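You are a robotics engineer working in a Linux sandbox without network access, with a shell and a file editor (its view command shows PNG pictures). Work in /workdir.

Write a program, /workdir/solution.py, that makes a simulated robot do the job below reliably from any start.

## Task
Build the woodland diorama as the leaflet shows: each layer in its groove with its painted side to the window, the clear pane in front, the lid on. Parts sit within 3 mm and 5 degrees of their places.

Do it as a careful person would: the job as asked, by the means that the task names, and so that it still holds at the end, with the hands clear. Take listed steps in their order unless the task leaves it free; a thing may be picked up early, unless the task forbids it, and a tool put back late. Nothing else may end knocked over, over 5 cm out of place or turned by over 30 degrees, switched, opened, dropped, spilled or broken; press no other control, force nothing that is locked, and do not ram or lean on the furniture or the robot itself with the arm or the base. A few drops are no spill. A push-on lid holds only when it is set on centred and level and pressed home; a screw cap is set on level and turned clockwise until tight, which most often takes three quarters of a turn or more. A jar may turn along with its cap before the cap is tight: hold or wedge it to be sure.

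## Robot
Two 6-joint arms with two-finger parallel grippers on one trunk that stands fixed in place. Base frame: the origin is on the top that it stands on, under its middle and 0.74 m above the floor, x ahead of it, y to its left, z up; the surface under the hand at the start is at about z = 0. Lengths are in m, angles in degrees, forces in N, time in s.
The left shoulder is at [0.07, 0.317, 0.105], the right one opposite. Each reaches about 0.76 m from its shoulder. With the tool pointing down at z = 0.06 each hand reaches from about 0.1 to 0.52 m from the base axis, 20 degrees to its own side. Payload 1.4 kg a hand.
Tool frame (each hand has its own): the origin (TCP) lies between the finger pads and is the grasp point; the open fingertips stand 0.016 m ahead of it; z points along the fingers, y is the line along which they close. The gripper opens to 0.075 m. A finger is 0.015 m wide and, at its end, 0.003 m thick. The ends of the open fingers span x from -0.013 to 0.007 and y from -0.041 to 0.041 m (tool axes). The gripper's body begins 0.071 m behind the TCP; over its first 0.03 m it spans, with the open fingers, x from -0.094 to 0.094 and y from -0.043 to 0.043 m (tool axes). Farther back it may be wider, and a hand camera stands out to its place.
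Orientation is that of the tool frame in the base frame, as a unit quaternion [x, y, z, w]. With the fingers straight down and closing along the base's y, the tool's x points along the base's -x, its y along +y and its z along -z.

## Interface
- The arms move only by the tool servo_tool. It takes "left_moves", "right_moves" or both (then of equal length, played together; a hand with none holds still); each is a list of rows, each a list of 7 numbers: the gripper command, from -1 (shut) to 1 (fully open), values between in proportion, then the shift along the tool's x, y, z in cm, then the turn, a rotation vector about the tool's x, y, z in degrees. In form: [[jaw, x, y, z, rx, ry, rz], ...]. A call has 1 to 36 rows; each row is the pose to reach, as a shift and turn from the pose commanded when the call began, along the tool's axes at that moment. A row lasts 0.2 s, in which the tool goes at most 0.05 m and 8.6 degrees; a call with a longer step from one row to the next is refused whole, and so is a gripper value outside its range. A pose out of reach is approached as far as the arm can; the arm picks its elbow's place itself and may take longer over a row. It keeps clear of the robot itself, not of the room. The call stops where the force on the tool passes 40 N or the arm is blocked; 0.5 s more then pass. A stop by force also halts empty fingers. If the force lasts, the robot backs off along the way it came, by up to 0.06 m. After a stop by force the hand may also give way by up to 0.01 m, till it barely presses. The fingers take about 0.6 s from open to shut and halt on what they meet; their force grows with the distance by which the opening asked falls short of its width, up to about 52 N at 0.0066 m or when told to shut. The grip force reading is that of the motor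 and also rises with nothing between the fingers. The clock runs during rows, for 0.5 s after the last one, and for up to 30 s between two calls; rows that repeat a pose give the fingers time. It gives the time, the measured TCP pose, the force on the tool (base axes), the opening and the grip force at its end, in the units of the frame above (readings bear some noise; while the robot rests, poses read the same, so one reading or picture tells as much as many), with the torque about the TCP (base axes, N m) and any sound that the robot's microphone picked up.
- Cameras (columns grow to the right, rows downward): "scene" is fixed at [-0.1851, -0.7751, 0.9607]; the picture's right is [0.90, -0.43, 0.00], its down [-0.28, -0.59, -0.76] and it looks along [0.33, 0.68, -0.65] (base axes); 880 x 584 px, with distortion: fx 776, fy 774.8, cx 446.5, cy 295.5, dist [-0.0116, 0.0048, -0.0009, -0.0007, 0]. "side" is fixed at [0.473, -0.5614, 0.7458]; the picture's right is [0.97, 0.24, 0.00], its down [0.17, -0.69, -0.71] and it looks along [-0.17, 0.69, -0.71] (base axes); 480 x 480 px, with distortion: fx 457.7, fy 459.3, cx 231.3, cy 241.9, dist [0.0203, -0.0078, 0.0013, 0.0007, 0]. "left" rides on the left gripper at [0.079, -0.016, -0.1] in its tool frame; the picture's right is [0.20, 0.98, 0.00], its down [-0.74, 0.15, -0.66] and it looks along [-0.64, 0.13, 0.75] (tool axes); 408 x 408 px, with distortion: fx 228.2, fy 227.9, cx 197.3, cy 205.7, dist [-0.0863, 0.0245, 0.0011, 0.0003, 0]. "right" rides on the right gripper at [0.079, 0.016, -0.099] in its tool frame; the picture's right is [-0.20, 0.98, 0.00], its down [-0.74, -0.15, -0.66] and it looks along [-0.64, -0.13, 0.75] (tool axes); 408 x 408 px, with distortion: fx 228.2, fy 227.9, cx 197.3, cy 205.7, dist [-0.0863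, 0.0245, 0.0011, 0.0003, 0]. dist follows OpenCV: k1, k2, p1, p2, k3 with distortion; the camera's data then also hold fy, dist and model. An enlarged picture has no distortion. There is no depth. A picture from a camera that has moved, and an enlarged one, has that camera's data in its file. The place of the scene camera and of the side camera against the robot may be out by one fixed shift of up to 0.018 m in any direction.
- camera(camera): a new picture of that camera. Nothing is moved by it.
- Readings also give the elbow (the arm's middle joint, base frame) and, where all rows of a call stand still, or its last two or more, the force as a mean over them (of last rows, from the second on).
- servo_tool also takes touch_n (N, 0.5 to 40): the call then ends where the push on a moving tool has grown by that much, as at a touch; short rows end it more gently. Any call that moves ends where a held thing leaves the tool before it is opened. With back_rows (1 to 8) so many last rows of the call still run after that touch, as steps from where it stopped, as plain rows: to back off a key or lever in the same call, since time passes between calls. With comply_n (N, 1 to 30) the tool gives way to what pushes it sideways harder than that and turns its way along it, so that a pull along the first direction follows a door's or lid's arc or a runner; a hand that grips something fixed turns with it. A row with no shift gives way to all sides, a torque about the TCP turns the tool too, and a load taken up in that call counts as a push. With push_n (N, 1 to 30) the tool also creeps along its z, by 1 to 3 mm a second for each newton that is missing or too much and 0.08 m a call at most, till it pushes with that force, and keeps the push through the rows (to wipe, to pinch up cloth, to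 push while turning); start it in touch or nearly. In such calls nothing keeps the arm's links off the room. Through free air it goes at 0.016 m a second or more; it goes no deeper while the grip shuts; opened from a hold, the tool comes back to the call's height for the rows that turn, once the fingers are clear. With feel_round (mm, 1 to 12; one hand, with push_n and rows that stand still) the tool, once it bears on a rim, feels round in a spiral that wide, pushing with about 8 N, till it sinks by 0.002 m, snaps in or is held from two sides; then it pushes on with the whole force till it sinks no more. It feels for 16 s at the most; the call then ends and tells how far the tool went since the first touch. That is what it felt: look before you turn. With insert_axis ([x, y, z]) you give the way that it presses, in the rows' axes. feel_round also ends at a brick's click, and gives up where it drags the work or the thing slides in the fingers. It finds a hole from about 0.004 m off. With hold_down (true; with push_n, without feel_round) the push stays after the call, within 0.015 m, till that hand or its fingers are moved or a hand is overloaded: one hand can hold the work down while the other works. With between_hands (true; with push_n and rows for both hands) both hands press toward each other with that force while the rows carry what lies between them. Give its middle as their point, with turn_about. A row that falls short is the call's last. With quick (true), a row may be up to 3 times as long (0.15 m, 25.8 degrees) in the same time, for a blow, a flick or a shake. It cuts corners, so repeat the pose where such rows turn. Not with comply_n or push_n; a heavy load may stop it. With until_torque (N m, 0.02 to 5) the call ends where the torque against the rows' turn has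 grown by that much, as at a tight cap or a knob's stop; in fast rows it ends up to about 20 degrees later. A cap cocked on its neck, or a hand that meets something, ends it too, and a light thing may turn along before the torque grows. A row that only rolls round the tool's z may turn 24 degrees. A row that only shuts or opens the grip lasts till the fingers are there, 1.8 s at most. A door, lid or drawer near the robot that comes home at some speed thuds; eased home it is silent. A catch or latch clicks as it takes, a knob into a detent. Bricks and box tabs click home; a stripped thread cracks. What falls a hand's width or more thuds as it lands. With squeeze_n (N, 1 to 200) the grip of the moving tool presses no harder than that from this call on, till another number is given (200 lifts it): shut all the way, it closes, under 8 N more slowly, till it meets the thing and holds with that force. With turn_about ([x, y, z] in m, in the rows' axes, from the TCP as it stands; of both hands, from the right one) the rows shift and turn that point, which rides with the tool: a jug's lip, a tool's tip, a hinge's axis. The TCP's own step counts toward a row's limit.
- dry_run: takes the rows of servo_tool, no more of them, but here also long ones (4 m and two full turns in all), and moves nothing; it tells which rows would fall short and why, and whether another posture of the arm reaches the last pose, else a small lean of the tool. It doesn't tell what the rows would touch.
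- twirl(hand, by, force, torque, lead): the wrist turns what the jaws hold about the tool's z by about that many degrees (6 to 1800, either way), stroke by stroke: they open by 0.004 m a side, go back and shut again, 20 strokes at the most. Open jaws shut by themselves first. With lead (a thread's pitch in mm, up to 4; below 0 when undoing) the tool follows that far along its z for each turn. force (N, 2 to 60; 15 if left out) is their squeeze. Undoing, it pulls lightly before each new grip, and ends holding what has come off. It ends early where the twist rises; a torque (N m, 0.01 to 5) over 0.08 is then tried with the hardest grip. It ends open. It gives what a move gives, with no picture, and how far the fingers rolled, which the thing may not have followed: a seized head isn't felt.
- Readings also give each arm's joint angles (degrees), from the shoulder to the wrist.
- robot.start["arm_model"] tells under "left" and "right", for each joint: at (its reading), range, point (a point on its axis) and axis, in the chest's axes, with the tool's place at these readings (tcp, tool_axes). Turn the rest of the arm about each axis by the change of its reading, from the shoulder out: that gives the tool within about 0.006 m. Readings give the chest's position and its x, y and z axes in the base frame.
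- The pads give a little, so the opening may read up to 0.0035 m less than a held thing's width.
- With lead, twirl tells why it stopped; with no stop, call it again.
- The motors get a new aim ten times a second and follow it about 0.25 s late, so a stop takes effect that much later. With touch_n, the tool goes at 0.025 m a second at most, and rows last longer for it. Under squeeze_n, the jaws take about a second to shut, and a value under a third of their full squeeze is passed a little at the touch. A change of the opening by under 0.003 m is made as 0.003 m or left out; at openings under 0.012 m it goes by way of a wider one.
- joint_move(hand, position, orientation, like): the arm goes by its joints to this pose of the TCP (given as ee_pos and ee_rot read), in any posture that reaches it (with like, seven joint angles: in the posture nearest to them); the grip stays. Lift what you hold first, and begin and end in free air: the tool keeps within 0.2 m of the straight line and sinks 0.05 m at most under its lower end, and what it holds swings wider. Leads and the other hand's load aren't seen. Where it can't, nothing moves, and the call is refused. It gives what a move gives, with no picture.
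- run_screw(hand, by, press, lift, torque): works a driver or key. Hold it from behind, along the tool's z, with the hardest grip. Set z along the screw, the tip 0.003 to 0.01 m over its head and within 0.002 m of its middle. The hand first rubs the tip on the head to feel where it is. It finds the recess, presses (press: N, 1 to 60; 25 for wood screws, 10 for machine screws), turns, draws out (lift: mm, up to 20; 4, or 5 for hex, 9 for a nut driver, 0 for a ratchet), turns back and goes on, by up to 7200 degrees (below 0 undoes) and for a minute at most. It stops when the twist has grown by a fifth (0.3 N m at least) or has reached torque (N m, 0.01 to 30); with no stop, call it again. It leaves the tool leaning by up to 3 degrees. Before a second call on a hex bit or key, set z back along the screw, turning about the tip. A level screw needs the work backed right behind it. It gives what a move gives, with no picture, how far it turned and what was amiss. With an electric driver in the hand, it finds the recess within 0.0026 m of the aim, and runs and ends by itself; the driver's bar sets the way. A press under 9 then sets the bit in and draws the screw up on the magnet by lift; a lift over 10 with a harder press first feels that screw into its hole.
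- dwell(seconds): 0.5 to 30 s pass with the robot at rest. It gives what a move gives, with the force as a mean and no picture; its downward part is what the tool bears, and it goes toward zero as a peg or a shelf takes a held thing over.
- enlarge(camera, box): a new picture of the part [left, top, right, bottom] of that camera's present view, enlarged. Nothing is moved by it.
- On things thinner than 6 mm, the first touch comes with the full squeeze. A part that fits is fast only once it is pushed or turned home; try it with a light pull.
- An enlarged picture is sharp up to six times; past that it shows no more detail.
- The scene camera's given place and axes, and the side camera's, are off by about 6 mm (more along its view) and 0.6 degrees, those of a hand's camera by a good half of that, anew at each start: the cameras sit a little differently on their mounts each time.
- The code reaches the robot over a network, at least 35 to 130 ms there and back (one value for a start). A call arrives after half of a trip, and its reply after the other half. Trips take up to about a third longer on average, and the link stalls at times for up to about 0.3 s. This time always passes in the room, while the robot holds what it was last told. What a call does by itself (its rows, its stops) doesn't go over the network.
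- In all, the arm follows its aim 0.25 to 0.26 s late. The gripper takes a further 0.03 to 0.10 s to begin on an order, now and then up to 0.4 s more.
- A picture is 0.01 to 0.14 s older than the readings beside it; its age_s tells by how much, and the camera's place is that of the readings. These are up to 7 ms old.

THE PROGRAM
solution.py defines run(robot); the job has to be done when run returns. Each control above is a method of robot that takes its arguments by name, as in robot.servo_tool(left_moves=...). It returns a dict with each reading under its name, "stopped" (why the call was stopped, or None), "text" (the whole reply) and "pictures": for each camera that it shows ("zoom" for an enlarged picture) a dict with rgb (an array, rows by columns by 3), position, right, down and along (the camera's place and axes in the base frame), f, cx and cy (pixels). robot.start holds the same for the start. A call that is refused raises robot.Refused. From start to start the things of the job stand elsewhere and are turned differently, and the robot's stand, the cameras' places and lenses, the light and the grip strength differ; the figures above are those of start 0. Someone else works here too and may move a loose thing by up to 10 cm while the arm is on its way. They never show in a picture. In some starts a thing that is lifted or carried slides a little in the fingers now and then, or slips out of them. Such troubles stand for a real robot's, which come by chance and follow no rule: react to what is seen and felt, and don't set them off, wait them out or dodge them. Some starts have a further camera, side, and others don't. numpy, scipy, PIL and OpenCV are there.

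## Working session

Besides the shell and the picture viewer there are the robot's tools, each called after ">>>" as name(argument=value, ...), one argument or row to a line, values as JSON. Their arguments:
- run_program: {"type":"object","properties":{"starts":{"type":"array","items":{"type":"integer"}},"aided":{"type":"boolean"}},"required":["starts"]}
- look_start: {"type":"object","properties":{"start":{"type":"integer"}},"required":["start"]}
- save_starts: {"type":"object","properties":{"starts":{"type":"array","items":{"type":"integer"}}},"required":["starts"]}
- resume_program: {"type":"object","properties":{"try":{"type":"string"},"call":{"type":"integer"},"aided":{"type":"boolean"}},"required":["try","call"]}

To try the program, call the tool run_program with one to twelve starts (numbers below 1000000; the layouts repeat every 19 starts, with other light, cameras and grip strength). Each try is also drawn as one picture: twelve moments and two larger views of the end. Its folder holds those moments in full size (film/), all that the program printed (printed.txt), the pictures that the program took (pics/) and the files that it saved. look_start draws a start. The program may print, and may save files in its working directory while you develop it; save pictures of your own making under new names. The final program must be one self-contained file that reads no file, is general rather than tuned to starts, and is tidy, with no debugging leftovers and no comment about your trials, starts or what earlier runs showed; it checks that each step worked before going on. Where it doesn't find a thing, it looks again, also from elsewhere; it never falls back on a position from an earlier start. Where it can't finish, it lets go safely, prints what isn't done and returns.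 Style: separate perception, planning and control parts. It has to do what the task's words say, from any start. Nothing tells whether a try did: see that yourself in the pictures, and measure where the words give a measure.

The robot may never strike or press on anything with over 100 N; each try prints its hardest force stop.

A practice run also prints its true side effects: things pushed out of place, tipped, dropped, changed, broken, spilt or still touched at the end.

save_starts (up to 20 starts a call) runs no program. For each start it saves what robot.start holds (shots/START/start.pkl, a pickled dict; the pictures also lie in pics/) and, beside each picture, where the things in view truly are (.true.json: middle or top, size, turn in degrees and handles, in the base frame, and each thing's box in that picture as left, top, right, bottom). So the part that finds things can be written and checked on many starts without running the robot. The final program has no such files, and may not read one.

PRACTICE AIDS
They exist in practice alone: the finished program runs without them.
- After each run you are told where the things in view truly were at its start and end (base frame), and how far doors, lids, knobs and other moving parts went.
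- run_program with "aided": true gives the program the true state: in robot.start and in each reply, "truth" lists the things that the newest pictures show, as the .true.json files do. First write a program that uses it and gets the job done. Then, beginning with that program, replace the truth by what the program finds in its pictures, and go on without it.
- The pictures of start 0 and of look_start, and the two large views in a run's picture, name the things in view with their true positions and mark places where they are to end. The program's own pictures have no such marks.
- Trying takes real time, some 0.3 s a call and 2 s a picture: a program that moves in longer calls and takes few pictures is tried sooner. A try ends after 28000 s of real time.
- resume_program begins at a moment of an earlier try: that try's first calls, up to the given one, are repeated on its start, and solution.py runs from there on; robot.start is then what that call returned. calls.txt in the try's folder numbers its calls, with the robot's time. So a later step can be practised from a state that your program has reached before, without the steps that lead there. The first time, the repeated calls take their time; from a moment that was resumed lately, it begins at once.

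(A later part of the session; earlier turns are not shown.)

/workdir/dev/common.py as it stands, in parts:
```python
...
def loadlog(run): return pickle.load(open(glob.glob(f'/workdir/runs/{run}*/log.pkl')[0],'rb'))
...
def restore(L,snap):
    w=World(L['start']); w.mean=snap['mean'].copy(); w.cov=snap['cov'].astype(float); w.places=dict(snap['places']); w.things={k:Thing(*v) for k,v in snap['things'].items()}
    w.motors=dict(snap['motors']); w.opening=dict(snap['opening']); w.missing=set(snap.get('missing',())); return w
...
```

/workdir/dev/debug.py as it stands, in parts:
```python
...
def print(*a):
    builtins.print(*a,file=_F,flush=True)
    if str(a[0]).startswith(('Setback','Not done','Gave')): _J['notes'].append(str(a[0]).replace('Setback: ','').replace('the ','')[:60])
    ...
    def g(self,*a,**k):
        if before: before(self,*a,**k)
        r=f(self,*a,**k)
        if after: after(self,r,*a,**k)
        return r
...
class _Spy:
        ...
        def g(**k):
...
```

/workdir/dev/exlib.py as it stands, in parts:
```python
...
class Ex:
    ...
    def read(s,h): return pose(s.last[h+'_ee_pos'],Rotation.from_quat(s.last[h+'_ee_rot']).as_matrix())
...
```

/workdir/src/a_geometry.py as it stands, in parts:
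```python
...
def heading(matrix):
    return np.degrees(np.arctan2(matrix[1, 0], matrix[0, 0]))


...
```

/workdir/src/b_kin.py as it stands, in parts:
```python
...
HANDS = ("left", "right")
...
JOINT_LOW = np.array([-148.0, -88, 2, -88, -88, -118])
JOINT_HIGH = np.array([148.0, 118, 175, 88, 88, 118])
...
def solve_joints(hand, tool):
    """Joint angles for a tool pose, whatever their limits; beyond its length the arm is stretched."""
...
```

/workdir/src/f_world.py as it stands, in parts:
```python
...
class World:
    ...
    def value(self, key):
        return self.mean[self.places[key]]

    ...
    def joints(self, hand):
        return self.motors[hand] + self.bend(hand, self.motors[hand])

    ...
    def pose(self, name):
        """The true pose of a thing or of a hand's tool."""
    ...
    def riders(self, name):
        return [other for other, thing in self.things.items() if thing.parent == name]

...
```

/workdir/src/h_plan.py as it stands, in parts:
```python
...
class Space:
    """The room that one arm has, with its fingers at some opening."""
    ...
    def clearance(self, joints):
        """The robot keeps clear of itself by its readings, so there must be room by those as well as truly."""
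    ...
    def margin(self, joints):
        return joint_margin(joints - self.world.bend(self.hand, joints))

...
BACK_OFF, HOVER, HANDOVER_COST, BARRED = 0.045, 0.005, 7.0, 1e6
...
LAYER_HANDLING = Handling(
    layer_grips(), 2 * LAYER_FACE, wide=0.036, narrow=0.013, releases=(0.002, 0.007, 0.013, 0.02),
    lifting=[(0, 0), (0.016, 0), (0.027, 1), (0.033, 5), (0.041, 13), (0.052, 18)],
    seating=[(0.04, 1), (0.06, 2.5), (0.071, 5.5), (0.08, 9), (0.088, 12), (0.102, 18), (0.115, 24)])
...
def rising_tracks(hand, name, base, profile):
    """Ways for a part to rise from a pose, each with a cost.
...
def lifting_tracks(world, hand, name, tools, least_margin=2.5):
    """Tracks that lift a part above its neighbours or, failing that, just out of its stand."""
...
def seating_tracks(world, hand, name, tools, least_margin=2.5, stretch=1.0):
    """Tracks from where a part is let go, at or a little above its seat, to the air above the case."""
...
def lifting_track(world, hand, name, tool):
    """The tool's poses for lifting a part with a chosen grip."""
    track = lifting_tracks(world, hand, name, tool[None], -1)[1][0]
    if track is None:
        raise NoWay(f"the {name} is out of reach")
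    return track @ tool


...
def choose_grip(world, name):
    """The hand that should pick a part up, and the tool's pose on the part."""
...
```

```bash
cd /workdir && cat src/g_eyes.py; sed -n '/class World/,$p' src/f_world.py
```

```text
# ======================================================================
# Perception: taking pictures and learning from them
# ======================================================================

GOOD_FIT, FEWEST_MARKS = 0.52, 25
STANDING = ("case", "rack", "board", "leaflet")


class Eyes:
    def __init__(self, robot, world):
        self.robot, self.world = robot, world
        self.fixed = [camera for camera in world.cameras if camera not in HANDS]
        for camera in self.fixed:
            world.cameras[camera] = View(camera, robot.start["pictures"][camera], self.colour_cast(camera))

    def colour_cast(self, camera):
        """The tint that a fixed camera gives to the robot's white arms."""
        view = self.world.cameras[camera]
        links = np.concatenate([self.world.robot_balls(hand) for hand in HANDS])
        pixels = view.pixels(apply(inverse(view.pose), links[links[:, 3] > 0.04, :3]))
        colours = sample(cv2.blur(view.smooth, (5, 5)), pixels[view.holds(pixels)])
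        white = colours[(colours.max(1) < 250) & (colours.min(1) > np.maximum(110, 0.8 * colours.max(1)))]
        return np.median(white / white.mean(1, keepdims=True), 0) if len(white) > 2 else 1.0

    def whole(self, camera):
        return View(camera, self.robot.camera(camera=camera)["pictures"][camera], self.world.cameras[camera].cast)

    def close_up(self, camera, names):
        return self.enlarged(camera, np.concatenate([apply(self.world.pose(name), MODELS[name].points) for name in names]))

    def enlarged(self, camera, points):
        view = self.world.cameras[camera]
        pixels = view.pixels(apply(inverse(self.world.camera_pose(camera)), points))
        pixels = pixels[view.holds(pixels)] if view.holds(pixels).any() else np.array([(0, 0), view.size])
        low, high = pixels.min(0) - 14, pixels.max(0) + 14
        half = view.size / 2 * np.clip(((high - low) / view.size).max(), 1 / 5, 1)
        middle = np.clip((low + high) / 2, half, view.size - half)
        reply = self.robot.enlarge(camera=camera, box=np.r_[middle - half, middle + half].round().astype(int).tolist())
        return View(camera, reply["pictures"]["zoom"], view.cast)

    def marks_in_view(self, camera, name):
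        sight = self.world.sight(self.world.cameras[camera], name)
        return 2 * len(sight.borders(self.world.in_camera(camera, name)(), every=2)[0])

    def measure(self, view, name, fewest_marks=FEWEST_MARKS):
        """Learn from a view. True if the thing shows where expected, False if not, None if it is hidden."""
        fit = self.world.fit(view, name)
        if fit.count < fewest_marks:
            return None
        if fit.score > GOOD_FIT:
            self.world.learn(self.world.in_camera(view.camera, name), fit)
        return bool(fit.score > GOOD_FIT)

    def look(self, names, cameras, wanted=1, fewest_marks=FEWEST_MARKS):
        """Look with one camera after another until each thing was seen often enough.

        Gives for each thing whether it is where expected, or None if no camera could tell.
        """
        verdicts = {name: [] for name in names}
        for camera in cameras:
            lacking = [name for name in names if sum(verdicts[name]) < wanted]
            if any(self.marks_in_view(camera, name) >= fewest_marks for name in lacking):
                view = self.close_up(camera, names)
                for name in names:
                    verdict = self.measure(view, name, fewest_marks)
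                    verdicts[name] += [] if verdict is None else [verdict]
        return [any(found) if found else None for found in verdicts.values()]

    def search(self, view, name):
        """Search a whole picture for a thing that stands on the table, with what rides on it."""
        trial = copy.deepcopy(self.world)
        if name not in trial.things:
            trial.put(name, None, np.eye(4), ON_TABLE)
            for slot in UNKNOWN_LAYERS:
                if slot[0] == name:
                    trial.put(slot, name, UNKNOWN_LAYERS[slot], IN_SLOT)
            if name == "board":
                trial.put("lid", name, LID_ON_BOARD, ON_TABLE / 3)
        best, best_merit = None, 0.0
        yaws = np.arange(-110, -69, YAW_STEP) if name == "leaflet" else np.arange(0, 360, YAW_STEP)
        for place in likely_places(trial.sight(view, name), trial.camera_pose(view.camera), yaws):
            trial.put(name, None, place, ON_TABLE)
            fit = trial.fit(view, name)
            if fit.count > 5 * FEWEST_MARKS and fit.score > GOOD_FIT + 0.12 * (name == "leaflet"):
                merit = fit.score + 0.1 * (place[0, 1] > 0) + np.r_[trial.sight(view, name).colour_match(fit.pose), 0].mean()
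                if merit > max(best_merit, 1.2):
                    best, best_merit = (place, fit), merit
        if best:
            trial.put(name, None, best[0], ON_TABLE)
            trial.learn(trial.in_camera(view.camera, name), best[1])
            trial.missing.discard(name)
            vars(self.world).update(vars(trial))
        return best is not None

    def tell_lookalikes_apart(self):
        """Of the case's poses that look alike, believe the one that suits all cameras best."""
        views = [self.close_up(camera, ["case"]) for camera in self.world.cameras
                 if self.marks_in_view(camera, "case") > 2 * FEWEST_MARKS]
        placed, trials = self.world.pose("case"), []
        for change in CASE_LOOKALIKES:
            trial, merit = copy.deepcopy(self.world), 0.02 * np.allclose(change, np.eye(4))
            trial.put("case", None, placed @ change, ON_TABLE / 8 if upright(placed) else ROUGHLY)
            for view in views:
                fit = trial.fit(view, "case")
                merit += fit.score + np.r_[trial.sight(view, "case").colour_match(fit.pose), 0].mean()
                if fit.score > GOOD_FIT:
                    trial.learn(trial.in_camera(view.camera, "case"), fit)
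            trials.append((merit, trial))
        vars(self.world).update(vars(max(trials, key=lambda pair: pair[0])[1]))
        self.world.inspected.add("case")

    def take_in(self, view, first=None):
        """Measure the standing things that are known, and search the view for the others."""
        known = sorted(set(STANDING) & set(self.world.things), key=lambda name: (name != first, STANDING.index(name)))
        moved = [name for name in known if self.measure(view, name, 2 * FEWEST_MARKS) is False and name != "leaflet"]
        for name in STANDING:
            if name in moved or name not in known:
                self.search(view, name)

    def glimpse(self, view):
        """A glimpse is a view with the world as it was believed to be then."""
        return view, copy.deepcopy(self.world)

    def name_layers(self, glimpses):
        """Tell by their paint which layer stands in which slot, and which way round."""
        slots, names = list(UNKNOWN_LAYERS), list(LAYERS)
        evidence = np.zeros((len(slots), len(names), 2)) + (0.1, 0)
        for (view, world), (row, slot) in product(glimpses, enumerate(slots)):
            sight, in_camera = world.sight(view, slot), world.in_camera(view.camera, slot)()
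            for (column, name), way in product(enumerate(names), (0, 1)):
                sight.members = [(MODELS[name], turn("z", 180 * way))]
                match = sight.colour_match(in_camera)
                evidence[row, column, way] += (match - 0.3).sum() / (len(match) + 30)
        for row, column in zip(*linear_sum_assignment(evidence.max(2), maximize=True)):
            stand, rest = self.world.things.pop(slots[row])
            way = evidence[row, column].argmax() * (LAYERS[names[column]] != COPPER)
            self.world.put(names[column], stand, rest @ turn("z", 180 * way), IN_SLOT)


def find_part(name, glimpses, prior):
    """The pose of a part that suits some glimpses best, and its score."""
    model = FALLEN_MODELS[name]
    probes = probes_of(model, glimpses[0][0])
    return likeliest_pose(model, [Clues(world.sight(view, "rack"), world.camera_pose(view.camera), world.bodies(name), probes)
                                  for view, world in glimpses], prior)
class World:
    """One Kalman filter over the things' poses and the errors of the arms and cameras.

    A thing rides on its parent: the table (None), another thing or a hand.
    """

    def __init__(self, start):
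        self.mean, self.cov, self.places = np.zeros(0), np.zeros((0, 0)), {}
        self.things, self.motors, self.opening = {}, {}, {}
        self.missing, self.inspected = {"case", *SLOTS}, set()
        self.cameras = {name: View(name, picture) for name, picture in start["pictures"].items()}
        self.mounts = {hand: inverse(read_pose(start, hand)) @ self.cameras[hand].pose for hand in HANDS}
        for name in self.cameras:
            self.reset((name, "mount"), spread(3, 0.4) if name in HANDS else spread(12, 0.7))
        for hand in HANDS:
            self.reset((hand, "offset"), [1.2, 1.5, 2, 2, 2, 2])
            self.reset((hand, "sag"), [0, 0.12, 0.2, 0.5, 0.5, 0.5])
            self.reset((hand, "slack"), [0, 0.2, 0.2, 0.4, 0.4, 0.4])
            self.reset((hand, "play"), JOINT_PLAY)
        self.note_readings(start)

    def reset(self, key, deviations):
        """Start some unknowns afresh, at zero."""
        if key not in self.places:
            self.places[key] = len(self.mean) + np.arange(len(deviations))
            self.mean, self.cov = np.pad(self.mean, (0, len(deviations))), np.pad(self.cov, (0, len(deviations)))
        self.fade(key, np.zeros(len(deviations)), deviations)

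    def fade(self, key, keep, deviations):
        """Keep only a share of what is known about some unknowns, and add doubt."""
        place = self.places[key]
        self.mean[place] *= keep
        self.cov[:, place] *= keep
        self.cov[place] *= keep[:, None]
        self.cov[place, place] += np.square(deviations)

    def doubt(self, name, deviations):
        self.fade(name, np.ones(6), deviations)

    def doubt_grip(self, name):
        """A held part may have slid between the fingers, or swung about the pinch."""
        pinch = self.relative(self.things[name].parent, name) @ shift(z=PINCH)
        slides = spread((1.5, 0.5, 1.5), (2, 6, 4)) if name not in LAYERS else spread((3, 0.1, 3), (0.1, 5, 0.1))
        twists = np.array([pose_to_twist(pinch @ twist_to_pose(slide) @ inverse(pinch)) for slide in np.diag(slides / 100)])
        self.cov[np.ix_(self.places[name], self.places[name])] += 1e4 * twists.T @ twists

    def value(self, key):
        return self.mean[self.places[key]]

    def note_readings(self, readings):
        for hand in HANDS:
            motors = solve_joints(hand, read_pose(readings, hand))
            keep = np.exp(-np.abs(motors - self.motors.get(hand, motors)) / 20)
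            self.fade((hand, "play"), keep, JOINT_PLAY * np.sqrt(1 - keep ** 2))
            self.motors[hand], self.opening[hand] = motors, round(readings[hand + "_width"], 3)

    def bend(self, hand, joints):
        """What the true joint angles have more than the motors read."""
        torques = gravity_torques(hand, joints)
        return (self.value((hand, "offset")) + self.value((hand, "play")) + self.value((hand, "sag")) * torques
                + self.value((hand, "slack")) * np.tanh(torques / 0.05))

    def joints(self, hand):
        return self.motors[hand] + self.bend(hand, self.motors[hand])

    def motors_for(self, hand, joints):
        return joints - self.bend(hand, joints - self.bend(hand, joints))

    def mount(self, hand):
        return self.mounts[hand] @ twist_to_pose(self.value((hand, "mount")))

    def camera_pose(self, name):
        if name in HANDS:
            return self.pose(name) @ self.mount(name)
        return self.cameras[name].pose @ twist_to_pose(self.value((name, "mount")))

    def pose(self, name):
        """The true pose of a thing or of a hand's tool."""
        if name is None:
            return np.eye(4)
        if name in HANDS:
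            return tool_pose(name, self.joints(name))
        thing = self.things[name]
        return self.pose(thing.parent) @ thing.rest @ twist_to_pose(self.value(name))

    def relative(self, name, base):
        return inverse(self.pose(base)) @ self.pose(name)

    def put(self, name, parent, rest, deviations):
        self.things[name] = Thing(parent, rest)
        self.inspected.discard(name)
        self.reset(name, deviations)

    @contextmanager
    def lacking(self, name):
        """For a while, a thing may be anywhere."""
        thing = self.things.pop(name)
        self.missing.add(name)
        try:
            yield
        finally:
            self.things[name] = thing
            self.missing.discard(name)

    def outline(self, name):
        return apply(self.pose(name), FALLEN_MODELS.get(name, MODELS[name]).bounds)

    def middle(self, name):
        return self.outline(name).mean(0)

    def off_seat(self, name):
        """How far a part's lower corners are from their places, in the case's axes."""
        return apply(self.relative(name, "case"), MODELS[name].feet) - apply(SEATS[name], MODELS[name].feet)

    def holder(self, name):
        parent = self.things[name].parent
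        return parent if parent in HANDS else None

    def riders(self, name):
        return [other for other, thing in self.things.items() if thing.parent == name]

    def bodies(self, without):
        return [(MODELS[name], self.pose(name)) for name in self.things if name != without]

    def robot_balls(self, hand):
        return np.concatenate(arm_balls(hand, self.joints(hand), gripper_balls(hand, self.opening[hand])))

    def sight(self, view, name):
        """What a view should show of a thing and of what rides on it."""
        back = inverse(self.pose(name))
        bodies = {other: (MODELS[other], back @ self.pose(other)) for other in self.things}
        members = [bodies.pop(other) for other in [name] + self.riders(name)]
        balls = np.concatenate([POLE_BALLS] + [self.robot_balls(hand) for hand in HANDS])
        return Sight(view, members, list(bodies.values()), move_balls(inverse(self.camera_pose(view.camera)), balls))

    def in_camera(self, camera, name):
        return lambda: inverse(self.camera_pose(camera)) @ self.pose(name)

    def fit(self, view, name):
        expected, _, cov = self.sensitivity(self.in_camera(view.camera, name))
        return fit_edges(self.sight(view, name), expected, cov)

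    def sensitivity(self, measure):
        """A pose that depends on the unknowns, how its twist changes with them, and its covariance."""
        expected = measure()
        back, slopes = inverse(expected), np.zeros((6, len(self.mean)))
        for place in self.places.values():
            kept = self.mean[place]
            self.mean[place] = kept + 1e-5
            matters = np.abs(measure() - expected).max() > 1e-12
            for index, nudge in zip(place, np.eye(6) * 1e-5) if matters else ():
                self.mean[place] = kept + nudge
                slopes[:, index] = (back @ measure())[(0, 1, 2, 2, 0, 1), (3, 3, 3, 1, 2, 0)] / 1e-5
            self.mean[place] = kept
        return expected, slopes, slopes @ self.cov @ slopes.T + np.diag(MODEL_ERROR ** 2)

    def learn(self, measure, fit):
        """Take in a fit that began from the present belief about a pose."""
        before = self.mean.copy()
        for _ in range(2):
            expected, slopes, prior = self.sensitivity(measure)
            gain = self.cov @ slopes.T @ np.linalg.inv(prior)
            self.mean = before + gain @ (pose_to_twist(inverse(expected) @ fit.pose) + slopes @ (self.mean - before))
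        weight = np.linalg.solve(np.eye(6) + fit.information @ prior, fit.information)
        self.cov = self.cov - self.cov @ slopes.T @ weight @ slopes @ self.cov
        self.cov = (self.cov + self.cov.T) / 2


def read_pose(readings, hand):
    return pose(readings[hand + "_ee_pos"], Rotation.from_quat(readings[hand + "_ee_rot"]).as_matrix())
```

```bash
cd /workdir && grep -v "call[0-9]" runs/028_start219/debug.txt | sed -n 51,82p | cut -c1-150; echo; echo 218; grep -v "call[0-9]" runs/028_start218/debug.txt | grep -B8 -A16 -m1 Setback | cut -c1-150; dmesg 2>/dev/null | tail -3; free -m; cat dev/show.py
```

```text
    fit#49 right rack 0.71 n231 c0.83/579 [ 0.1  1.3 -2.3  0.  -0.1  0.1]
    fit#50 right board 0.67 n213 c0.85/181 [ 3.4  0.5  3.5 -0.1 -0.3  0.1]
    fit#51 right leaflet 0.48 n110 c0.78/206 [ 2.1 -1.4  1.   0.1  0.1  0. ]
    fit#52 scene rack 0.72 n360 c0.67/914 [-0.4  1.   0.1 -0.1  0.   0.1]
    fit#53 scene board 0.71 n153 c0.71/157 [ 0.5 -0.4  0.2  0.   0.   0. ]
    fit#54 side rack 0.74 n249 c0.69/393 [-0.1  1.5 -1.1  0.   0.  -0.1]
    fit#55 side board 0.81 n230 c0.94/249 [ 1.3 -0.7  0.8 -0.1 -0.1 -0.1]
   case None [ 343.3  141.2    0.     0.     0.  -102. ]
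   rack None [274.2 374.5  -0.1   0.    0.  -93.5]
   board None [ 312.4 -237.3    0.     0.     0.  -109.7]
   lid board [ 0. 42.  8.  0.  0.  0.]
   leaflet None [593.2 198.1   0.1   0.    0.1 -89.2]
   purple layer rack [   0.  -112.5    8.     0.     0.     0. ]
   black layer rack [  0.  -67.5   8.    0.    0.    0. ]
   yellow layer rack [  0.  -22.5   8.    0.    0.    0. ]
   blue layer rack [ 0.  22.5  8.   0.   0.   0. ]
   red layer rack [ 0.  67.5  8.   0.   0.   0. ]
   green layer rack [  0.  112.5   8.    0.    0.    0. ]
   clear pane board [   0. -122.    8.    0.    0.    0.]
   teal layer board [  0. -80.   8.   0.   0.   0.]
    fit#56 scene case 0.44 n276 c0.73/232 [ 0.5 -0.2  0.1  0.   0.1 -0.1]
    fit#57 right case 0.52 n473 c0.73/267 [-1.   0.5  0.6 -0.2  0.1  0. ]
    fit#58 left case 0.34 n527 c0.53/281 [-0.8 -1.7  0.8 -0.1 -0.6 -0.4]
    fit#59 side case 0.44 n254 c0.81/168 [ 1.2 -0.5  0.1  0.   0.  -0.1]
    fit#60 scene case 0.50 n258 c0.77/227 [0.5 0.  0.1 0.  0.1 0. ]
    fit#61 right case 0.54 n481 c0.82/277 [-0.9 -0.3  0.5 -0.1  0.1 -0.8]
    fit#62 left case 0.41 n533 c0.64/286 [ 0.4 -1.5  0.3 -0.3 -0.7  0.1]
    fit#63 side case 0.51 n187 c0.71/120 [ 1.3  0.3 -0.8  0.   0.1  0.3]
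    fit#64 scene case 0.75 n232 c0.88/191 [0.7 0.  0.1 0.1 0.1 0. ]
    fit#65 right case 0.75 n475 c0.94/260 [-0.6 -0.3  1.  -0.4  0.  -0.1]
    fit#66 left case 0.50 n522 c0.70/274 [-0.3 -1.8  0.2 -0.1 -0.6 -0.3]
    fit#67 side case 0.74 n168 c0.85/112 [ 0.2  0.  -0.6  0.1  0.   0. ]

218
    fit#111 left rack 0.47 n814 c0.77/912 [-1.3  1.9 -1.8 -0.3  0.1 -0.3]
    fit#112 left purple layer 0.10 n256 c0.66/253 [-2.  -0.9  0.2 -0.1  0.1  0. ]
    fit#113 right rack 0.58 n648 c0.61/1224 [ 2.9 -1.5 -1.   0.  -0.2  0. ]
    fit#114 right purple layer 0.19 n31 c0.20/24 [-1.1  0.   0.1  0.8  0.   0. ]
    fit#115 scene rack 0.36 n529 c0.78/696 [ 0.6  0.8 -0.1  0.   0.   0. ]
    fit#116 scene purple layer 0.05 n245 c0.71/215 [ 2.2  0.9  0.  -1.7  0.   0.2]
    fit#117 side rack 0.71 n903 c0.86/1330 [ 1.6  0.4 -1.4 -0.1 -0.1 -0.1]
    fit#118 side purple layer 0.16 n33 c0.69/26 [-0.4  0.   0.   0.   0.   0. ]
Setback: the purple layer is not where it was expected.
take_stock ['purple layer'] t=92.5 real=179 call=56
locate ['rack'] t=92.5 real=179 call=56
    fit#119 left rack 0.47 n814 c0.75/933 [-5.   2.7 -1.7 -0.3  0.3 -0.3]
    fit#120 right rack 0.58 n645 c0.61/1199 [-0.2  0.1 -0.3  0.  -0.1  0. ]
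locate ['case'] t=92.5 real=180 call=58
    fit#121 right case 0.77 n480 c0.94/557 [-0.1  0.   0.1 -0.1  0.   0. ]
    fit#122 left rack 0.52 n707 c0.52/780 [-5.6  1.2 -1.1 -0.1  0.5 -0.2]
    fit#123 left purple layer 0.21 n96 c0.02/264 [-5.5 -1.8  1.3  0.2  0.3 -0.5]
    fit#124 right rack 0.58 n649 c0.56/1244 [-0.2  0.1 -0.1  0.   0.   0. ]
    fit#125 right purple layer 0.18 n16 c0.13/39 [ 1.   0.   0.  -0.1  0.   0. ]
    fit#126 scene rack 0.35 n520 c0.77/693 [-0.2  0.6  0.   0.   0.   0. ]
    fit#127 scene purple layer 0.04 n237 c0.77/208 [ 0.3 -0.1  0.   0.2  0.   0. ]
    fit#128 side rack 0.66 n954 c0.86/1417 [ 0.2  0.2 -0.7  0.  -0.1  0. ]
    fit#129 side purple layer 0.05 n109 c0.85/119 [ 0.5 -0.1  0.   0.8  0.   0. ]
find_fallen ['purple layer'] t=98.3 real=187 call=64
search_site ['purple layer'] t=111.7 real=195 call=68
               total        used        free      shared  buff/cache   available
Mem:            3987         407        3268          13         573        3579
Swap:              0           0           0
# show.py run idx... : overlays of logged fits (suffix r = raw)
from common import *
L=loadlog(sys.argv[1]); ims=[]
for a in sys.argv[2:]:
    e=L['log'][int(a.rstrip('r'))]; w=restore(L,e['world']); v=logview(e['view'])
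    ims.append(overlay(v,[],1) if a.endswith('r') else drawfit(w,v,e['name'],e['fit'][0]))
sheet(ims,min(3,len(ims)) if len(ims)!=4 else 2,size=400,labels=sys.argv[2:])
```

```bash
cd /workdir && cat src/e_edges.py; grep -v "call[0-9]" runs/028_start218/debug.txt | sed -n 18,66p | cut -c1-150
```

```text
# ======================================================================
# Perception: fitting a model to a picture
# ======================================================================

Fit = namedtuple("Fit", "pose information score count")


def first_hit(bodies, eye, rays):
    """How far along each ray the first of some placed models lies, and its material."""
    depth, material = np.full(len(rays), np.inf), np.full(len(rays), BACKGROUND)
    for model, placed in bodies:
        far, kind = model.first_hit(apply(inverse(placed), eye), rays @ placed[:3, :3])
        depth, material = np.minimum(depth, far), np.where(far < depth, kind, material)
    return depth, material


def behind_balls(points, balls):
    """Which points are hidden from an eye at the origin."""
    balls = balls[np.linalg.norm(balls[:, :3], axis=1) > balls[:, 3] + 0.02]
    along = unit(points) @ balls[:, :3].T
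    return ((np.square(balls[:, :3]).sum(1) - along ** 2 < balls[:, 3] ** 2) & (along > 0)
            & (along < np.linalg.norm(points, axis=1)[:, None] + 0.003)).any(1)


class Sight:
    """What a camera should show of a group of things.

    Members and covers are placed models in the group's frame; the robot's balls are in the camera's.
    """

    def __init__(self, view, members, covers, balls):
        self.view, self.members, self.covers, self.balls = view, members, covers, balls
        self.points = np.concatenate([apply(placed, model.points) for model, placed in members])
        self.tangents = np.concatenate([model.tangents @ placed[:3, :3].T for model, placed in members])

    def in_the_open(self, local):
        """Which points in the camera's frame lie within the picture and not behind the robot."""
        return self.view.holds(self.view.pixels(local), 4) & (local[:, 2] > 0.02) & ~behind_balls(local, self.balls)

    def materials(self, eye, rays):
        """What lies at the ends of rays or beyond them. Whatever is in the way counts as scenery."""
        depth, material = first_hit(self.members, eye, rays)
        covered = first_hit(self.covers, eye, rays)[0]
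        return np.minimum(depth, covered), np.where(covered < depth, SCENERY, material)

    def borders(self, in_camera, every=1):
        """The marks that show as a border between two materials, and those materials."""
        index = np.arange(0, len(self.points), every)
        index = index[self.in_the_open(apply(in_camera, self.points[index]))]
        eye = inverse(in_camera)[:3, 3]
        rays = self.points[index] - eye
        length = np.linalg.norm(rays, axis=1)
        seen = (self.materials(eye, rays)[0] - 1) * length > -0.0003
        index, rays, length = index[seen], rays[seen], length[seen]
        aside = unit(np.cross(rays, self.tangents[index])) * (length[:, None] * 1.5 / self.view.focal[0]).clip(0, 0.002)
        depth, material = (values.reshape(2, -1) for values in self.materials(eye, np.r_[rays - aside, rays + aside]))
        material[(material == SCENERY) & ((depth - 1) * length > 0.01)] = BACKGROUND
        border = (material[0] != material[1]) & (material != SCENERY).all(0)
        return index[border], material[:, border]

    def surface(self, in_camera, count=300):
        """The expected material and the picture's tone at points spread over the members."""
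        eye = inverse(in_camera)[:3, 3]
        aims = np.concatenate([apply(placed, RANDOM.uniform(model.bounds[0], model.bounds[-1], (count, 3)))
                               for model, placed in self.members])
        aims = aims[self.in_the_open(apply(in_camera, aims))]
        material = self.materials(eye, aims - eye)[1]
        solid = material > SCENERY
        return material[solid], tone(sample(self.view.smooth, self.view.pixels(apply(in_camera, aims[solid]))))

    def robot_mask(self):
        view = self.view
        mask = np.zeros(view.rgb.shape[:2], np.uint8)
        for ball, pixel in zip(self.balls, view.pixels(self.balls[:, :3])):
            if ball[2] > 1.5 * ball[3]:
                cv2.circle(mask, pixel.astype(int).tolist(), int(view.focal[0] * ball[3] / ball[2]) + 2, 1, -1)
        return mask > 0

    def colour_match(self, in_camera):
        """How well the picture's colours suit the members, point by point."""
        return each_likeness(*self.surface(in_camera))


def each_likeness(materials, tones):
    result = np.ones(tones.shape[:-1])
    for material in set(materials) - {BACKGROUND}:
        result[materials == material] = likeness(tones[materials == material], material)
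    return result


class Edges:
    """For each visible mark, the likeliest edges of the picture to either side of it."""

    def __init__(self, sight, in_camera, cov, choices=6):
        view = sight.view
        index, materials = sight.borders(in_camera)
        self.count = len(index)
        if self.count < 8:
            return
        points = sight.points[index]
        self.pixels = view.pixels(apply(in_camera, points))
        self.along = unit(view.pixels(apply(in_camera, points + 1e-4 * sight.tangents[index])) - self.pixels)
        normal = np.c_[-self.along[:, 1], self.along[:, 0]]
        nudged = view.pixels(apply(in_camera @ np.array([twist_to_pose(step) for step in np.eye(6) * 1e-6]), points))
        self.slopes = ((nudged - self.pixels) * normal).sum(2).T / 1e-6
        self.noise = np.hypot(0.7, 0.0003 * view.focal[0] / np.median(apply(in_camera, points)[:, 2]))
        doubt = np.percentile(np.sqrt((self.slopes @ cov * self.slopes).sum(1)), 80)
        self.reach = int(np.clip(2.7 * doubt + 3 * self.noise, 4, 110))

        steps = np.arange(-self.reach - 2, self.reach + 3)
        line = self.pixels[:, None] + steps[:, None] * normal[:, None]
        colours = np.mean([sample(view.smooth, line + k * self.along[:, None]) for k in (-2, -1, 0, 1, 2)], 0)
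        steep = np.sqrt(np.square(np.gradient(colours, axis=1)).mean(2))
        left, middle, right = steep[:, 1:-3], steep[:, 2:-2], steep[:, 3:-1]
        before, after = colours[:, :-4], colours[:, 4:]
        contrast = np.square(after - before).mean(2) / ((after + before).mean(2) / 2 + 25) ** 2
        worth = contrast / (contrast + 0.1 ** 2) * (middle > left) * (middle >= right) * view.holds(line[:, 2:-2])
        first, second = (0.05 + each_likeness(side, tone(colours)) for side in materials)
        proper, reverse = first[:, :-4] * second[:, 4:], first[:, 4:] * second[:, :-4]
        worth *= proper / (proper + 0.5 * reverse + 0.1)
        fine = steps[2:-2] + 0.5 * (right - left) / np.maximum(2 * middle - left - right, 1e-6)
        best = np.argsort(-worth, axis=1)[:, :choices]
        self.worth = np.take_along_axis(worth, best, 1)
        self.offsets = np.where(self.worth > 0, np.take_along_axis(fine, best, 1), 0)

    def settle(self, twists, centre, stiffness):
        """Let trial twists slide onto the edges, against a pull toward the centre; gives the best of them."""
        products = (self.slopes[:, :, None] * self.slopes[:, None]).reshape(-1, 36)
        share = min(0.5, 40 / self.count)
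        for blur in np.geomspace(max(self.reach / 5, 1.5 * self.noise), 1.1 * self.noise, 10):
            miss = self.offsets - (twists @ self.slopes.T)[..., None]
            odds = self.worth * np.exp(-0.5 * np.square(miss / blur, dtype=np.float32))
            sure = odds.sum(2) / (odds.sum(2) + 0.15)
            weight = share / blur ** 2
            information = weight * (sure @ products).reshape(-1, 6, 6)
            pull = weight * (sure * (odds * miss).sum(2) / (odds.sum(2) + 1e-9)) @ self.slopes
            pull += (centre - twists) @ stiffness
            twists = twists + np.linalg.solve(information + stiffness, pull[..., None])[..., 0]
        strain = ((twists - centre) @ stiffness * (twists - centre)).sum(1)
        best = np.argmax(6 * share * sure.sum(1) - strain / 2)
        self.sure = sure[best]
        return twists[best], information[best], sure[best].mean()


def fit_edges(sight, expected, cov):
    """The pose in the camera's frame at which the members' edges meet the picture's."""
    found, open_share = expected, 1.0
    for _ in range(5):
        edges = Edges(sight, found, cov * open_share ** 2)
        if edges.count < 8:
            return Fit(expected, np.zeros((6, 6)), 0.0, 0)
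        trials = RANDOM.normal(size=(min(4 * edges.reach, 120), 6)) @ np.linalg.cholesky(cov).T * 1.2 * open_share
        trials[0] = 0
        twist, information, score = edges.settle(trials, pose_to_twist(inverse(found) @ expected), np.linalg.inv(cov))
        found = found @ twist_to_pose(twist)
        moved = np.abs(edges.slopes @ twist).max()
        if moved < 1.5 * edges.noise:
            break
        open_share *= min(0.5, max(moved, 6) / edges.reach)
    return Fit(found, information, score, edges.count)


# ======================================================================
# Perception: searching the whole table for a thing
# ======================================================================

CELL, LEVEL, YAW_STEP = 0.006, 0.0125, 10
GRID_X, GRID_Y = np.arange(-0.26, 1.06, CELL), np.arange(-1.02, 1.02, CELL)


def template(members, heading, elevation):
    """Points that show from some direction, with their materials and weights.

    Points just beside the thing count against it if they have its main material too.
    """
    bounds = np.concatenate([apply(placed, model.bounds) for model, placed in members])
    middle, radius = (bounds.min(0) + bounds.max(0)) / 2, np.linalg.norm(np.ptp(bounds, axis=0)) / 2 + 0.01
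    axes, steps = (turn("z", heading) @ turn("y", -elevation))[:3, :3], np.linspace(-radius, radius, 26)
    eye = middle + 0.7 * axes[:, 0]
    rays = middle + corners([0], steps, steps) @ axes.T - eye
    depth, material = first_hit(members, eye, rays)
    inside = np.isfinite(depth)
    beside = (cv2.dilate(inside.reshape(26, 26).astype(np.uint8), np.ones((3, 3))).ravel() > 0) & ~inside
    counts = np.bincount(material, minlength=ANY_PAINT + 1)
    weight = np.where(~np.isin(material, (BACKGROUND, SCENERY, PALE_WOOD, PLYWOOD)), 1 / np.sqrt(counts[material] + 20), 0)
    main = np.bincount(material, weight).argmax()
    weight = weight / max(weight.sum(), 3) - 0.5 * beside / max(beside.sum(), 1)
    points = eye + rays * np.where(inside, depth, np.minimum(1, eye[2] / np.abs(rays[:, 2])))[:, None]
    return points[weight != 0], np.where(beside, main, material)[weight != 0], weight[weight != 0]


def material_map(view, material):
    """Where a picture may show a material. Paper is told from a pale wall by the print on it."""
    if material != PAPER:
        return likeness(tone(view.smooth), material)
    blank = cv2.morphologyEx(view.smooth, cv2.MORPH_CLOSE, np.ones((31, 31)))
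    paper = likeness(tone(blank), PAPER)
    inked = paper * (view.smooth.sum(2) < 0.7 * blank.sum(2))
    return paper * (cv2.GaussianBlur(inked, (0, 0), 9) / 0.15).clip(0, 1)


def likely_places(sight, camera, yaws, count=4):
    """The poses on the table at which the picture's colours suit the members best."""
    view, robot, unknown = sight.view, sight.robot_mask(), 0.3
    kinds = sorted({kind for model, _ in sight.members for kind in np.concatenate(model.materials) if kind > SCENERY})
    maps = np.dstack([np.where(robot, 0, material_map(view, kind) - unknown) for kind in kinds])
    maps = cv2.GaussianBlur(maps.astype(np.float32), (0, 0), 1).reshape(maps.shape)
    top = max(apply(placed, model.bounds)[:, 2].max() for model, placed in sight.members)
    volume = []
    for height in np.arange(0, top + 0.06, LEVEL):
        local = apply(inverse(camera), np.stack(np.broadcast_arrays(GRID_X[:, None], GRID_Y, height), -1))
        pixels = view.pixels(local.astype(np.float32))
        inside = view.holds(pixels) & (local[..., 2] > 0.05)
        volume.append(sample(maps, pixels).reshape(*inside.shape, -1) * inside[..., None])
    volume = np.array(volume)
    strides = np.array(volume.strides) // volume.itemsize

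    cells = np.array(list(product(np.nonzero(np.abs(GRID_X - 0.4) < 0.32)[0][::2],
                                  np.nonzero(np.abs(GRID_Y) < 0.68)[0][::2])))
    spots = np.c_[GRID_X[cells[:, 0]], GRID_Y[cells[:, 1]]]
    toward = unit(camera[:3, 3] - np.c_[spots, np.full(len(spots), top / 2)])
    angles = np.degrees(np.c_[np.arctan2(toward[:, 1], toward[:, 0]), np.arcsin(toward[:, 2])])
    angles = ((angles / (YAW_STEP, 20)).round() * (YAW_STEP, 20)).astype(int).clip((-180, 20), (180, 80))
    scores = np.zeros((len(cells), len(yaws)))
    seen_from = lru_cache(maxsize=None)(lambda heading, elevation: template(sight.members, heading, elevation))
    for heading, elevation in np.unique(angles, axis=0):
        group = (angles == (heading, elevation)).all(1)
        for column, yaw in enumerate(yaws):
            points, materials, weights = seen_from((heading - yaw) % 360, elevation)
            offsets = (apply(turn("z", yaw), points) / (CELL, CELL, LEVEL)).round().astype(int) @ strides[[1, 2, 0]]
            index = (cells[group] @ strides[1:3])[:, None] + offsets + np.searchsorted(kinds, materials)
            scores[group, column] = volume.take(index, mode="clip") @ weights
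    places = []
    while len(places) < count and scores.max() > 0.08:
        row, column = np.unravel_index(scores.argmax(), scores.shape)
        places.append(on_table(*spots[row], yaws[column]))
        near = np.linalg.norm(spots - spots[row], axis=1) < 0.07
        scores[np.ix_(near, np.cos(np.radians(yaws - yaws[column])) > 0.85)] = -1
    return places
    fit#16 side case 0.71 n667 c0.98/274 [ 1.3 -3.2 -2.9  0.   0.  -0.3]
    fit#17 side rack 0.63 n909 c0.62/1116 [-0.8  1.1 -1.5  0.1  0.   0.1]
    fit#18 side board 0.79 n250 c0.91/165 [-1.9  0.5 -1.1  0.   0.1  0.1]
    fit#19 side leaflet 0.71 n231 c0.85/294 [ 7.9 -3.2  3.4 -0.2  0.2 -0.1]
    fit#20 side leaflet 0.73 n204 c0.81/278 [-16.5  67.3   3.4  -0.2   0.2  19.9]
    fit#21 side leaflet 0.74 n210 c0.81/284 [ -2.7  74.7   3.4  -0.1   0.2 -20.1]
    fit#22 side leaflet 0.71 n233 c0.86/290 [79.8 -2.8  3.3 -0.1  0.2 -0.1]
    fit#23 scene case 0.77 n543 c0.94/271 [-0.1  0.   0.2  0.   0.   0. ]
    fit#24 scene rack 0.62 n712 c0.62/1164 [-0.3  0.2 -0.5  0.   0.  -0.1]
    fit#25 scene board 0.67 n744 c0.64/628 [ 0.   0.  -0.2  0.   0.   0. ]
    fit#26 scene leaflet 0.50 n270 c0.84/248 [ 0.3  1.1  1.5  0.  -0.1 -0.2]
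    fit#27 side case 0.72 n678 c0.98/271 [ 0.2  0.  -0.1  0.   0.   0. ]
    fit#28 side rack 0.62 n935 c0.62/1189 [-0.1  0.3 -0.5  0.   0.   0.1]
    fit#29 side board 0.80 n266 c0.93/190 [-0.2  0.   0.   0.   0.   0. ]
    fit#30 side leaflet 0.71 n229 c0.82/293 [ 0.  -0.7  0.8 -0.1  0.   0. ]
    fit#31 left rack 0.56 n398 c0.71/1572 [ 24.4 -29.2   8.3  -0.1  -4.1   0.3]
    fit#32 left case 0.76 n15 c0.99/24 [ 1.4 -4.3  1.5  0.  -0.3 -0.7]
    fit#33 left board 0.00 n0 c-1.00/0 [0. 0. 0. 0. 0. 0.]
    fit#34 left leaflet 0.78 n76 c0.94/69 [ 3.1 -2.8 -2.5 -0.3  0.  -0.4]
    fit#35 left case 0.67 n426 c0.93/236 [ 1.2  1.8  8.9 -0.2 -1.   0. ]
    fit#36 left rack 0.29 n12 c0.16/83 [-0.1  0.2  0.3  0.   0.   0. ]
    fit#37 left board 0.80 n197 c0.91/189 [ 0.2 -0.1 -0.8 -0.5  0.3  0.2]
    fit#38 left leaflet 0.44 n33 c0.85/62 [ 1.7  1.1  1.7  0.3  0.  -0.4]
    fit#39 right board 0.67 n462 c0.62/677 [  8.5  -3.2 -11.3  -2.1  -0.9   0.2]
    fit#40 right case 0.60 n88 c0.85/28 [ 0.1  0.6  0.4  0.   0.1 -0.2]
    fit#41 right rack 0.00 n0 c-1.00/0 [0. 0. 0. 0. 0. 0.]
    fit#42 right leaflet 0.72 n47 c0.94/25 [-0.7 -1.6 -2.3 -0.3  0.1 -0.1]
    fit#43 right case 0.64 n435 c0.94/236 [ 1.2 -0.5  3.2  0.1  0.2  0.1]
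    fit#44 right rack 0.63 n128 c0.69/434 [-1.5 -1.2  2.9  0.   0.4  0.2]
    fit#45 right board 0.80 n136 c0.90/104 [ 0.7 -1.1 -0.2 -0.2  0.1 -0.1]
    fit#46 right leaflet 0.56 n98 c0.84/242 [ 0.  -0.2 -0.5 -0.1  0.1  0.1]
    fit#47 scene rack 0.53 n418 c0.73/750 [-0.2  1.  -0.4  0.1  0.  -0.1]
    fit#48 scene board 0.74 n672 c0.75/631 [ 0.2  0.1 -0.2 -0.1  0.   0. ]
    fit#49 side rack 0.43 n316 c0.46/592 [ 0.4  0.5 -2.3  0.1 -0.2  0. ]
    fit#50 side board 0.76 n605 c0.71/635 [ 0.2 -0.2  0.  -0.1  0.   0. ]
   case None [ 347.1 -232.9    0.1    0.     0.   -83.4]
   rack None [297.6  90.7   0.    0.    0.  -69.9]
   board None [ 290.9 -489.    -0.1    0.     0.   -84.3]
   lid board [ 0. 42.  8.  0.  0.  0.]
   leaflet None [ 577.8 -157.     0.     0.     0.   -88.9]
   black layer rack [   0.  -112.5    8.     0.     0.     0. ]
   yellow layer rack [  0.  -67.5   8.    0.    0.    0. ]
   blue layer rack [  0.  -22.5   8.    0.    0.    0. ]
   red layer rack [ 0.  22.5  8.   0.   0.   0. ]
   green layer rack [ 0.  67.5  8.   0.   0.   0. ]
   purple layer rack [  0.  112.5   8.    0.    0.  180. ]
   clear pane board [   0. -122.    8.    0.    0.    0.]
   teal layer board [  0. -80.   8.   0.   0.   0.]
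    fit#51 scene case 0.46 n578 c0.85/283 [-0.2  0.2  0.   0.   0.1 -0.1]
```

```bash
cd /workdir && export OMP_NUM_THREADS=1 OPENBLAS_NUM_THREADS=1 && sed -n '1,/class World/p' src/f_world.py; grep -n "LOOKALIKES\|^SLOTS\|UNKNOWN_LAYERS" src/c_kit.py; cat > dev/t_a.py <<'E'
exec(open('/workdir/dev/common.py').read())
L=loadlog('028_start224'); w=restore(L,L['end']); name='green layer'; g=LAYER_HANDLING.grips
for n in w.riders(None): print(n,w.pose(n)[:3,3],heading(w.pose(n)))
for h in HANDS:
    a=lifting_tracks(w,h,name,g.tools)[0]; b=seating_tracks(w,h,name,g.tools)[0]; print(h,(a<BARRED).sum(),(b<BARRED).sum(),w.value((h,'offset')),w.value((h,'sag')))
h='left'; sp=Space(w,h,.036,(name,'right'))
for tr,c in rising_tracks(h,name,w.pose(name),LAYER_HANDLING.lifting):
    q=solve_joints(h,tr[None]@g.tools[:,None]); m=sp.margin(q); i=np.argsort(-m.min(1))[:3]
    for k in i: print(c,k,m[k].round(1),(sp.clearance(q[k])*1000).round(1),q[k,1].round(0))
print(JOINT_LOW,JOINT_HIGH)
L=loadlog('028_start228'); w=restore(L,L['end']); name='purple layer'
hand,tool=choose_grip(w,name); print(hand,tool)
for h in HANDS:
    a=lifting_tracks(w,h,name,g.tools)[0]; b=seating_tracks(w,h,name,g.tools)[0]; print(h,(a<BARRED).sum(),a.min(),(b<BARRED).sum(),w.value((h,'offset')),w.joints(h))
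print(solve_joints(hand,lifting_track(w,hand,name,tool)))
E
python3 dev/t_a.py
```

```text
# ======================================================================
# Perception: what is believed about the things, the arms and the cameras
# ======================================================================

Thing = namedtuple("Thing", "parent rest")

ON_TABLE = spread((25, 25, 0.2), (0.05, 0.05, 6))
IN_SLOT = spread((3, 0.5, 0.3), (1.5, 0.2, 0.5))
LET_GO = spread((0.7, 0.5, 5), (0.5, 1, 0.3))
SEATED = spread((0.7, 0.5, 0.3), (0.5, 0.2, 0.3))
NUDGED = spread((2, 2, 0), (0, 0, 1))
ROUGHLY = spread(2, 2)
MODEL_ERROR = spread(0.2, 0.1)
JOINT_PLAY = np.array([0.15, 0.12, 0.15, 0.25, 0.25, 0.3])


class World:
21:SLOTS = {"rack": (np.arange(6) - 2.5) * 0.045, "board": np.array([-0.122, -0.08])}
30:CASE_LOOKALIKES = [shift(y=grooves * GROOVE_PITCH) @ turn("z", way) for way in (0, 180) for grooves in range(-2, 3)]
190:UNKNOWN_LAYERS = {(stand, slot): shift(y=y, z=BOARD_TOP) for stand in SLOTS for slot, y in enumerate(SLOTS[stand])}
191:MODELS.update(dict.fromkeys(UNKNOWN_LAYERS, layer_model(ANY_PAINT)))
case [0.2388 0.1177 0.0005] -83.02791203903091
rack [ 0.3252  0.4166 -0.0005] -90.94863301931544
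board [ 0.2998 -0.2328 -0.0002] -116.44548115262131
left 0 67 [-0.6422 -1.103   0.5782  0.1459 -0.5557  1.3204] [ 0.      0.1152  0.0536  0.5005 -0.2617  0.0001]
right 0 36 [-1.5468 -0.028   0.7198  2.6971  1.5952 -4.053 ] [ 0.      0.0386  0.0082  0.4409 -0.3411 -0.0002]
0 20 [24.2 24.2 24.2 24.2 24.2 24.2] [-45. -45. -45. -45. -45. -45.] [-1. 27. 98. 55. 55. 90.]
0 19 [27.9 27.9 27.9 27.9 26.5 24.1] [-45. -45. -45. -45. -45. -45.] [ 0. 26. 96. 56. 50. 91.]
0 18 [26.4 26.4 26.4 26.3 24.6 22.2] [-45. -45. -45. -45. -45. -45.] [ 1. 25. 95. 58. 45. 93.]
0.66 19 [27.9 27.9 27.9 27.8 27.8 27.8] [-45.  -45.  -44.8 -40.9 -33.  -28. ] [ 0. 26. 96. 56. 50. 91.]
0.66 18 [26.4 26.4 26.4 26.4 26.3 26.3] [-45.  -45.  -44.6 -40.4 -31.8 -26.4] [ 1. 25. 95. 58. 45. 93.]
0.66 65 [29.2 26.9 25.1 25.7 27.7 27.6] [-45.  -45.  -44.3 -40.5 -32.9 -28. ] [-3. 27. 95. 61. 50. 86.]
1.32 19 [27.9 27.9 27.9 27.8 27.8 27.7] [-45.  -45.  -43.8 -36.  -19.9  -9.8] [ 0. 26. 96. 56. 50. 91.]
1.32 18 [26.4 26.4 26.4 26.3 26.2 26.1] [-45.  -45.  -43.6 -35.1 -17.7  -6.6] [ 1. 25. 95. 58. 45. 93.]
1.32 65 [29.2 26.9 25.5 28.  28.8 28.6] [-45.  -45.  -43.4 -35.7 -20.2 -10.3] [-3. 27. 95. 61. 50. 86.]
2 19 [27.9 27.9 27.9 27.8 27.7 27.7] [-45.  -45.  -42.8 -30.8 -11.3  -3. ] [ 0. 26. 96. 56. 50. 91.]
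2 18 [26.4 26.4 26.4 26.3 26.1 26.1] [-45.  -45.  -42.5 -29.5  -2.9   6.1] [ 1. 25. 95. 58. 45. 93.]
2 65 [29.2 26.9 26.  29.  28.6 28.3] [-45.  -45.  -42.4 -30.8  -6.9   2.4] [-3. 27. 95. 61. 50. 86.]
1.0 19 [27.9 27.9 27.9 27.9 27.1 27.9] [-45.  -45.  -45.  -45.  -44.3 -37.3] [ 0. 26. 96. 56. 50. 91.]
1.0 18 [26.4 26.4 26.4 26.3 25.3 26.1] [-45.  -45.  -45.  -45.  -44.2 -36.6] [ 1. 25. 95. 58. 45. 93.]
1.0 17 [24.9 24.9 24.9 24.4 23.3 24.2] [-45.  -45.  -45.  -45.  -44.  -35.8] [ 3. 24. 93. 60. 40. 94.]
2.2 19 [27.9 27.9 27.9 27.9 27.8 27.2] [-45.  -45.  -45.  -45.  -42.6 -27.2] [ 0. 26. 96. 56. 50. 91.]
2.2 18 [26.4 26.4 26.4 26.3 26.  27.4] [-45.  -45.  -45.  -45.  -42.4 -25.6] [ 1. 25. 95. 58. 45. 93.]
2.2 17 [24.9 24.9 24.9 24.4 24.1 25.8] [-45.  -45.  -45.  -45.  -42.1 -24. ] [ 3. 24. 93. 60. 40. 94.]
[-148.  -88.    2.  -88.  -88. -118.] [148. 118. 175.  88.  88. 118.]
right [[ 0.5    -0.     -0.866   0.0599]
 [-0.     -1.     -0.      0.    ]
 [-0.866   0.     -0.5     0.091 ]
 [ 0.      0.      0.      1.    ]]
left 60 0.0 79 [ 0.2297 -0.5301  0.2266  0.3547 -1.9328 -1.1616] [10.1503 -9.9052 84.8686 70.3071 -0.1444  0.2487]
right 2 1.0 13 [-0.3776 -0.1347 -0.3916  0.8272 -0.2463 -4.1733] [-9.9385 -9.9552 85.2062 69.8343 -0.0835  0.0745]
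[[79.2785 54.9547 48.858  16.0733 -1.9776  1.7399]
 [79.2785 55.1606 44.8384 19.887  -1.9776  1.7399]
 [79.2785 55.6018 41.5063 22.7779 -1.9776  1.7399]
 [79.2785 55.9803 39.4226 24.4831 -1.9776  1.7399]
 [79.2801 55.3981 39.0456 24.9422 -1.9812  1.737 ]
 [79.2883 50.909  46.7175 19.2589 -1.9986  1.7218]
 [79.2915 50.3833 43.1887 22.3132 -2.0054  1.7154]
 [79.2996 47.5258 44.633  21.2259 -2.0219  1.6986]
 [79.3075 44.8601 46.4285 19.5957 -2.0377  1.6808]]
```

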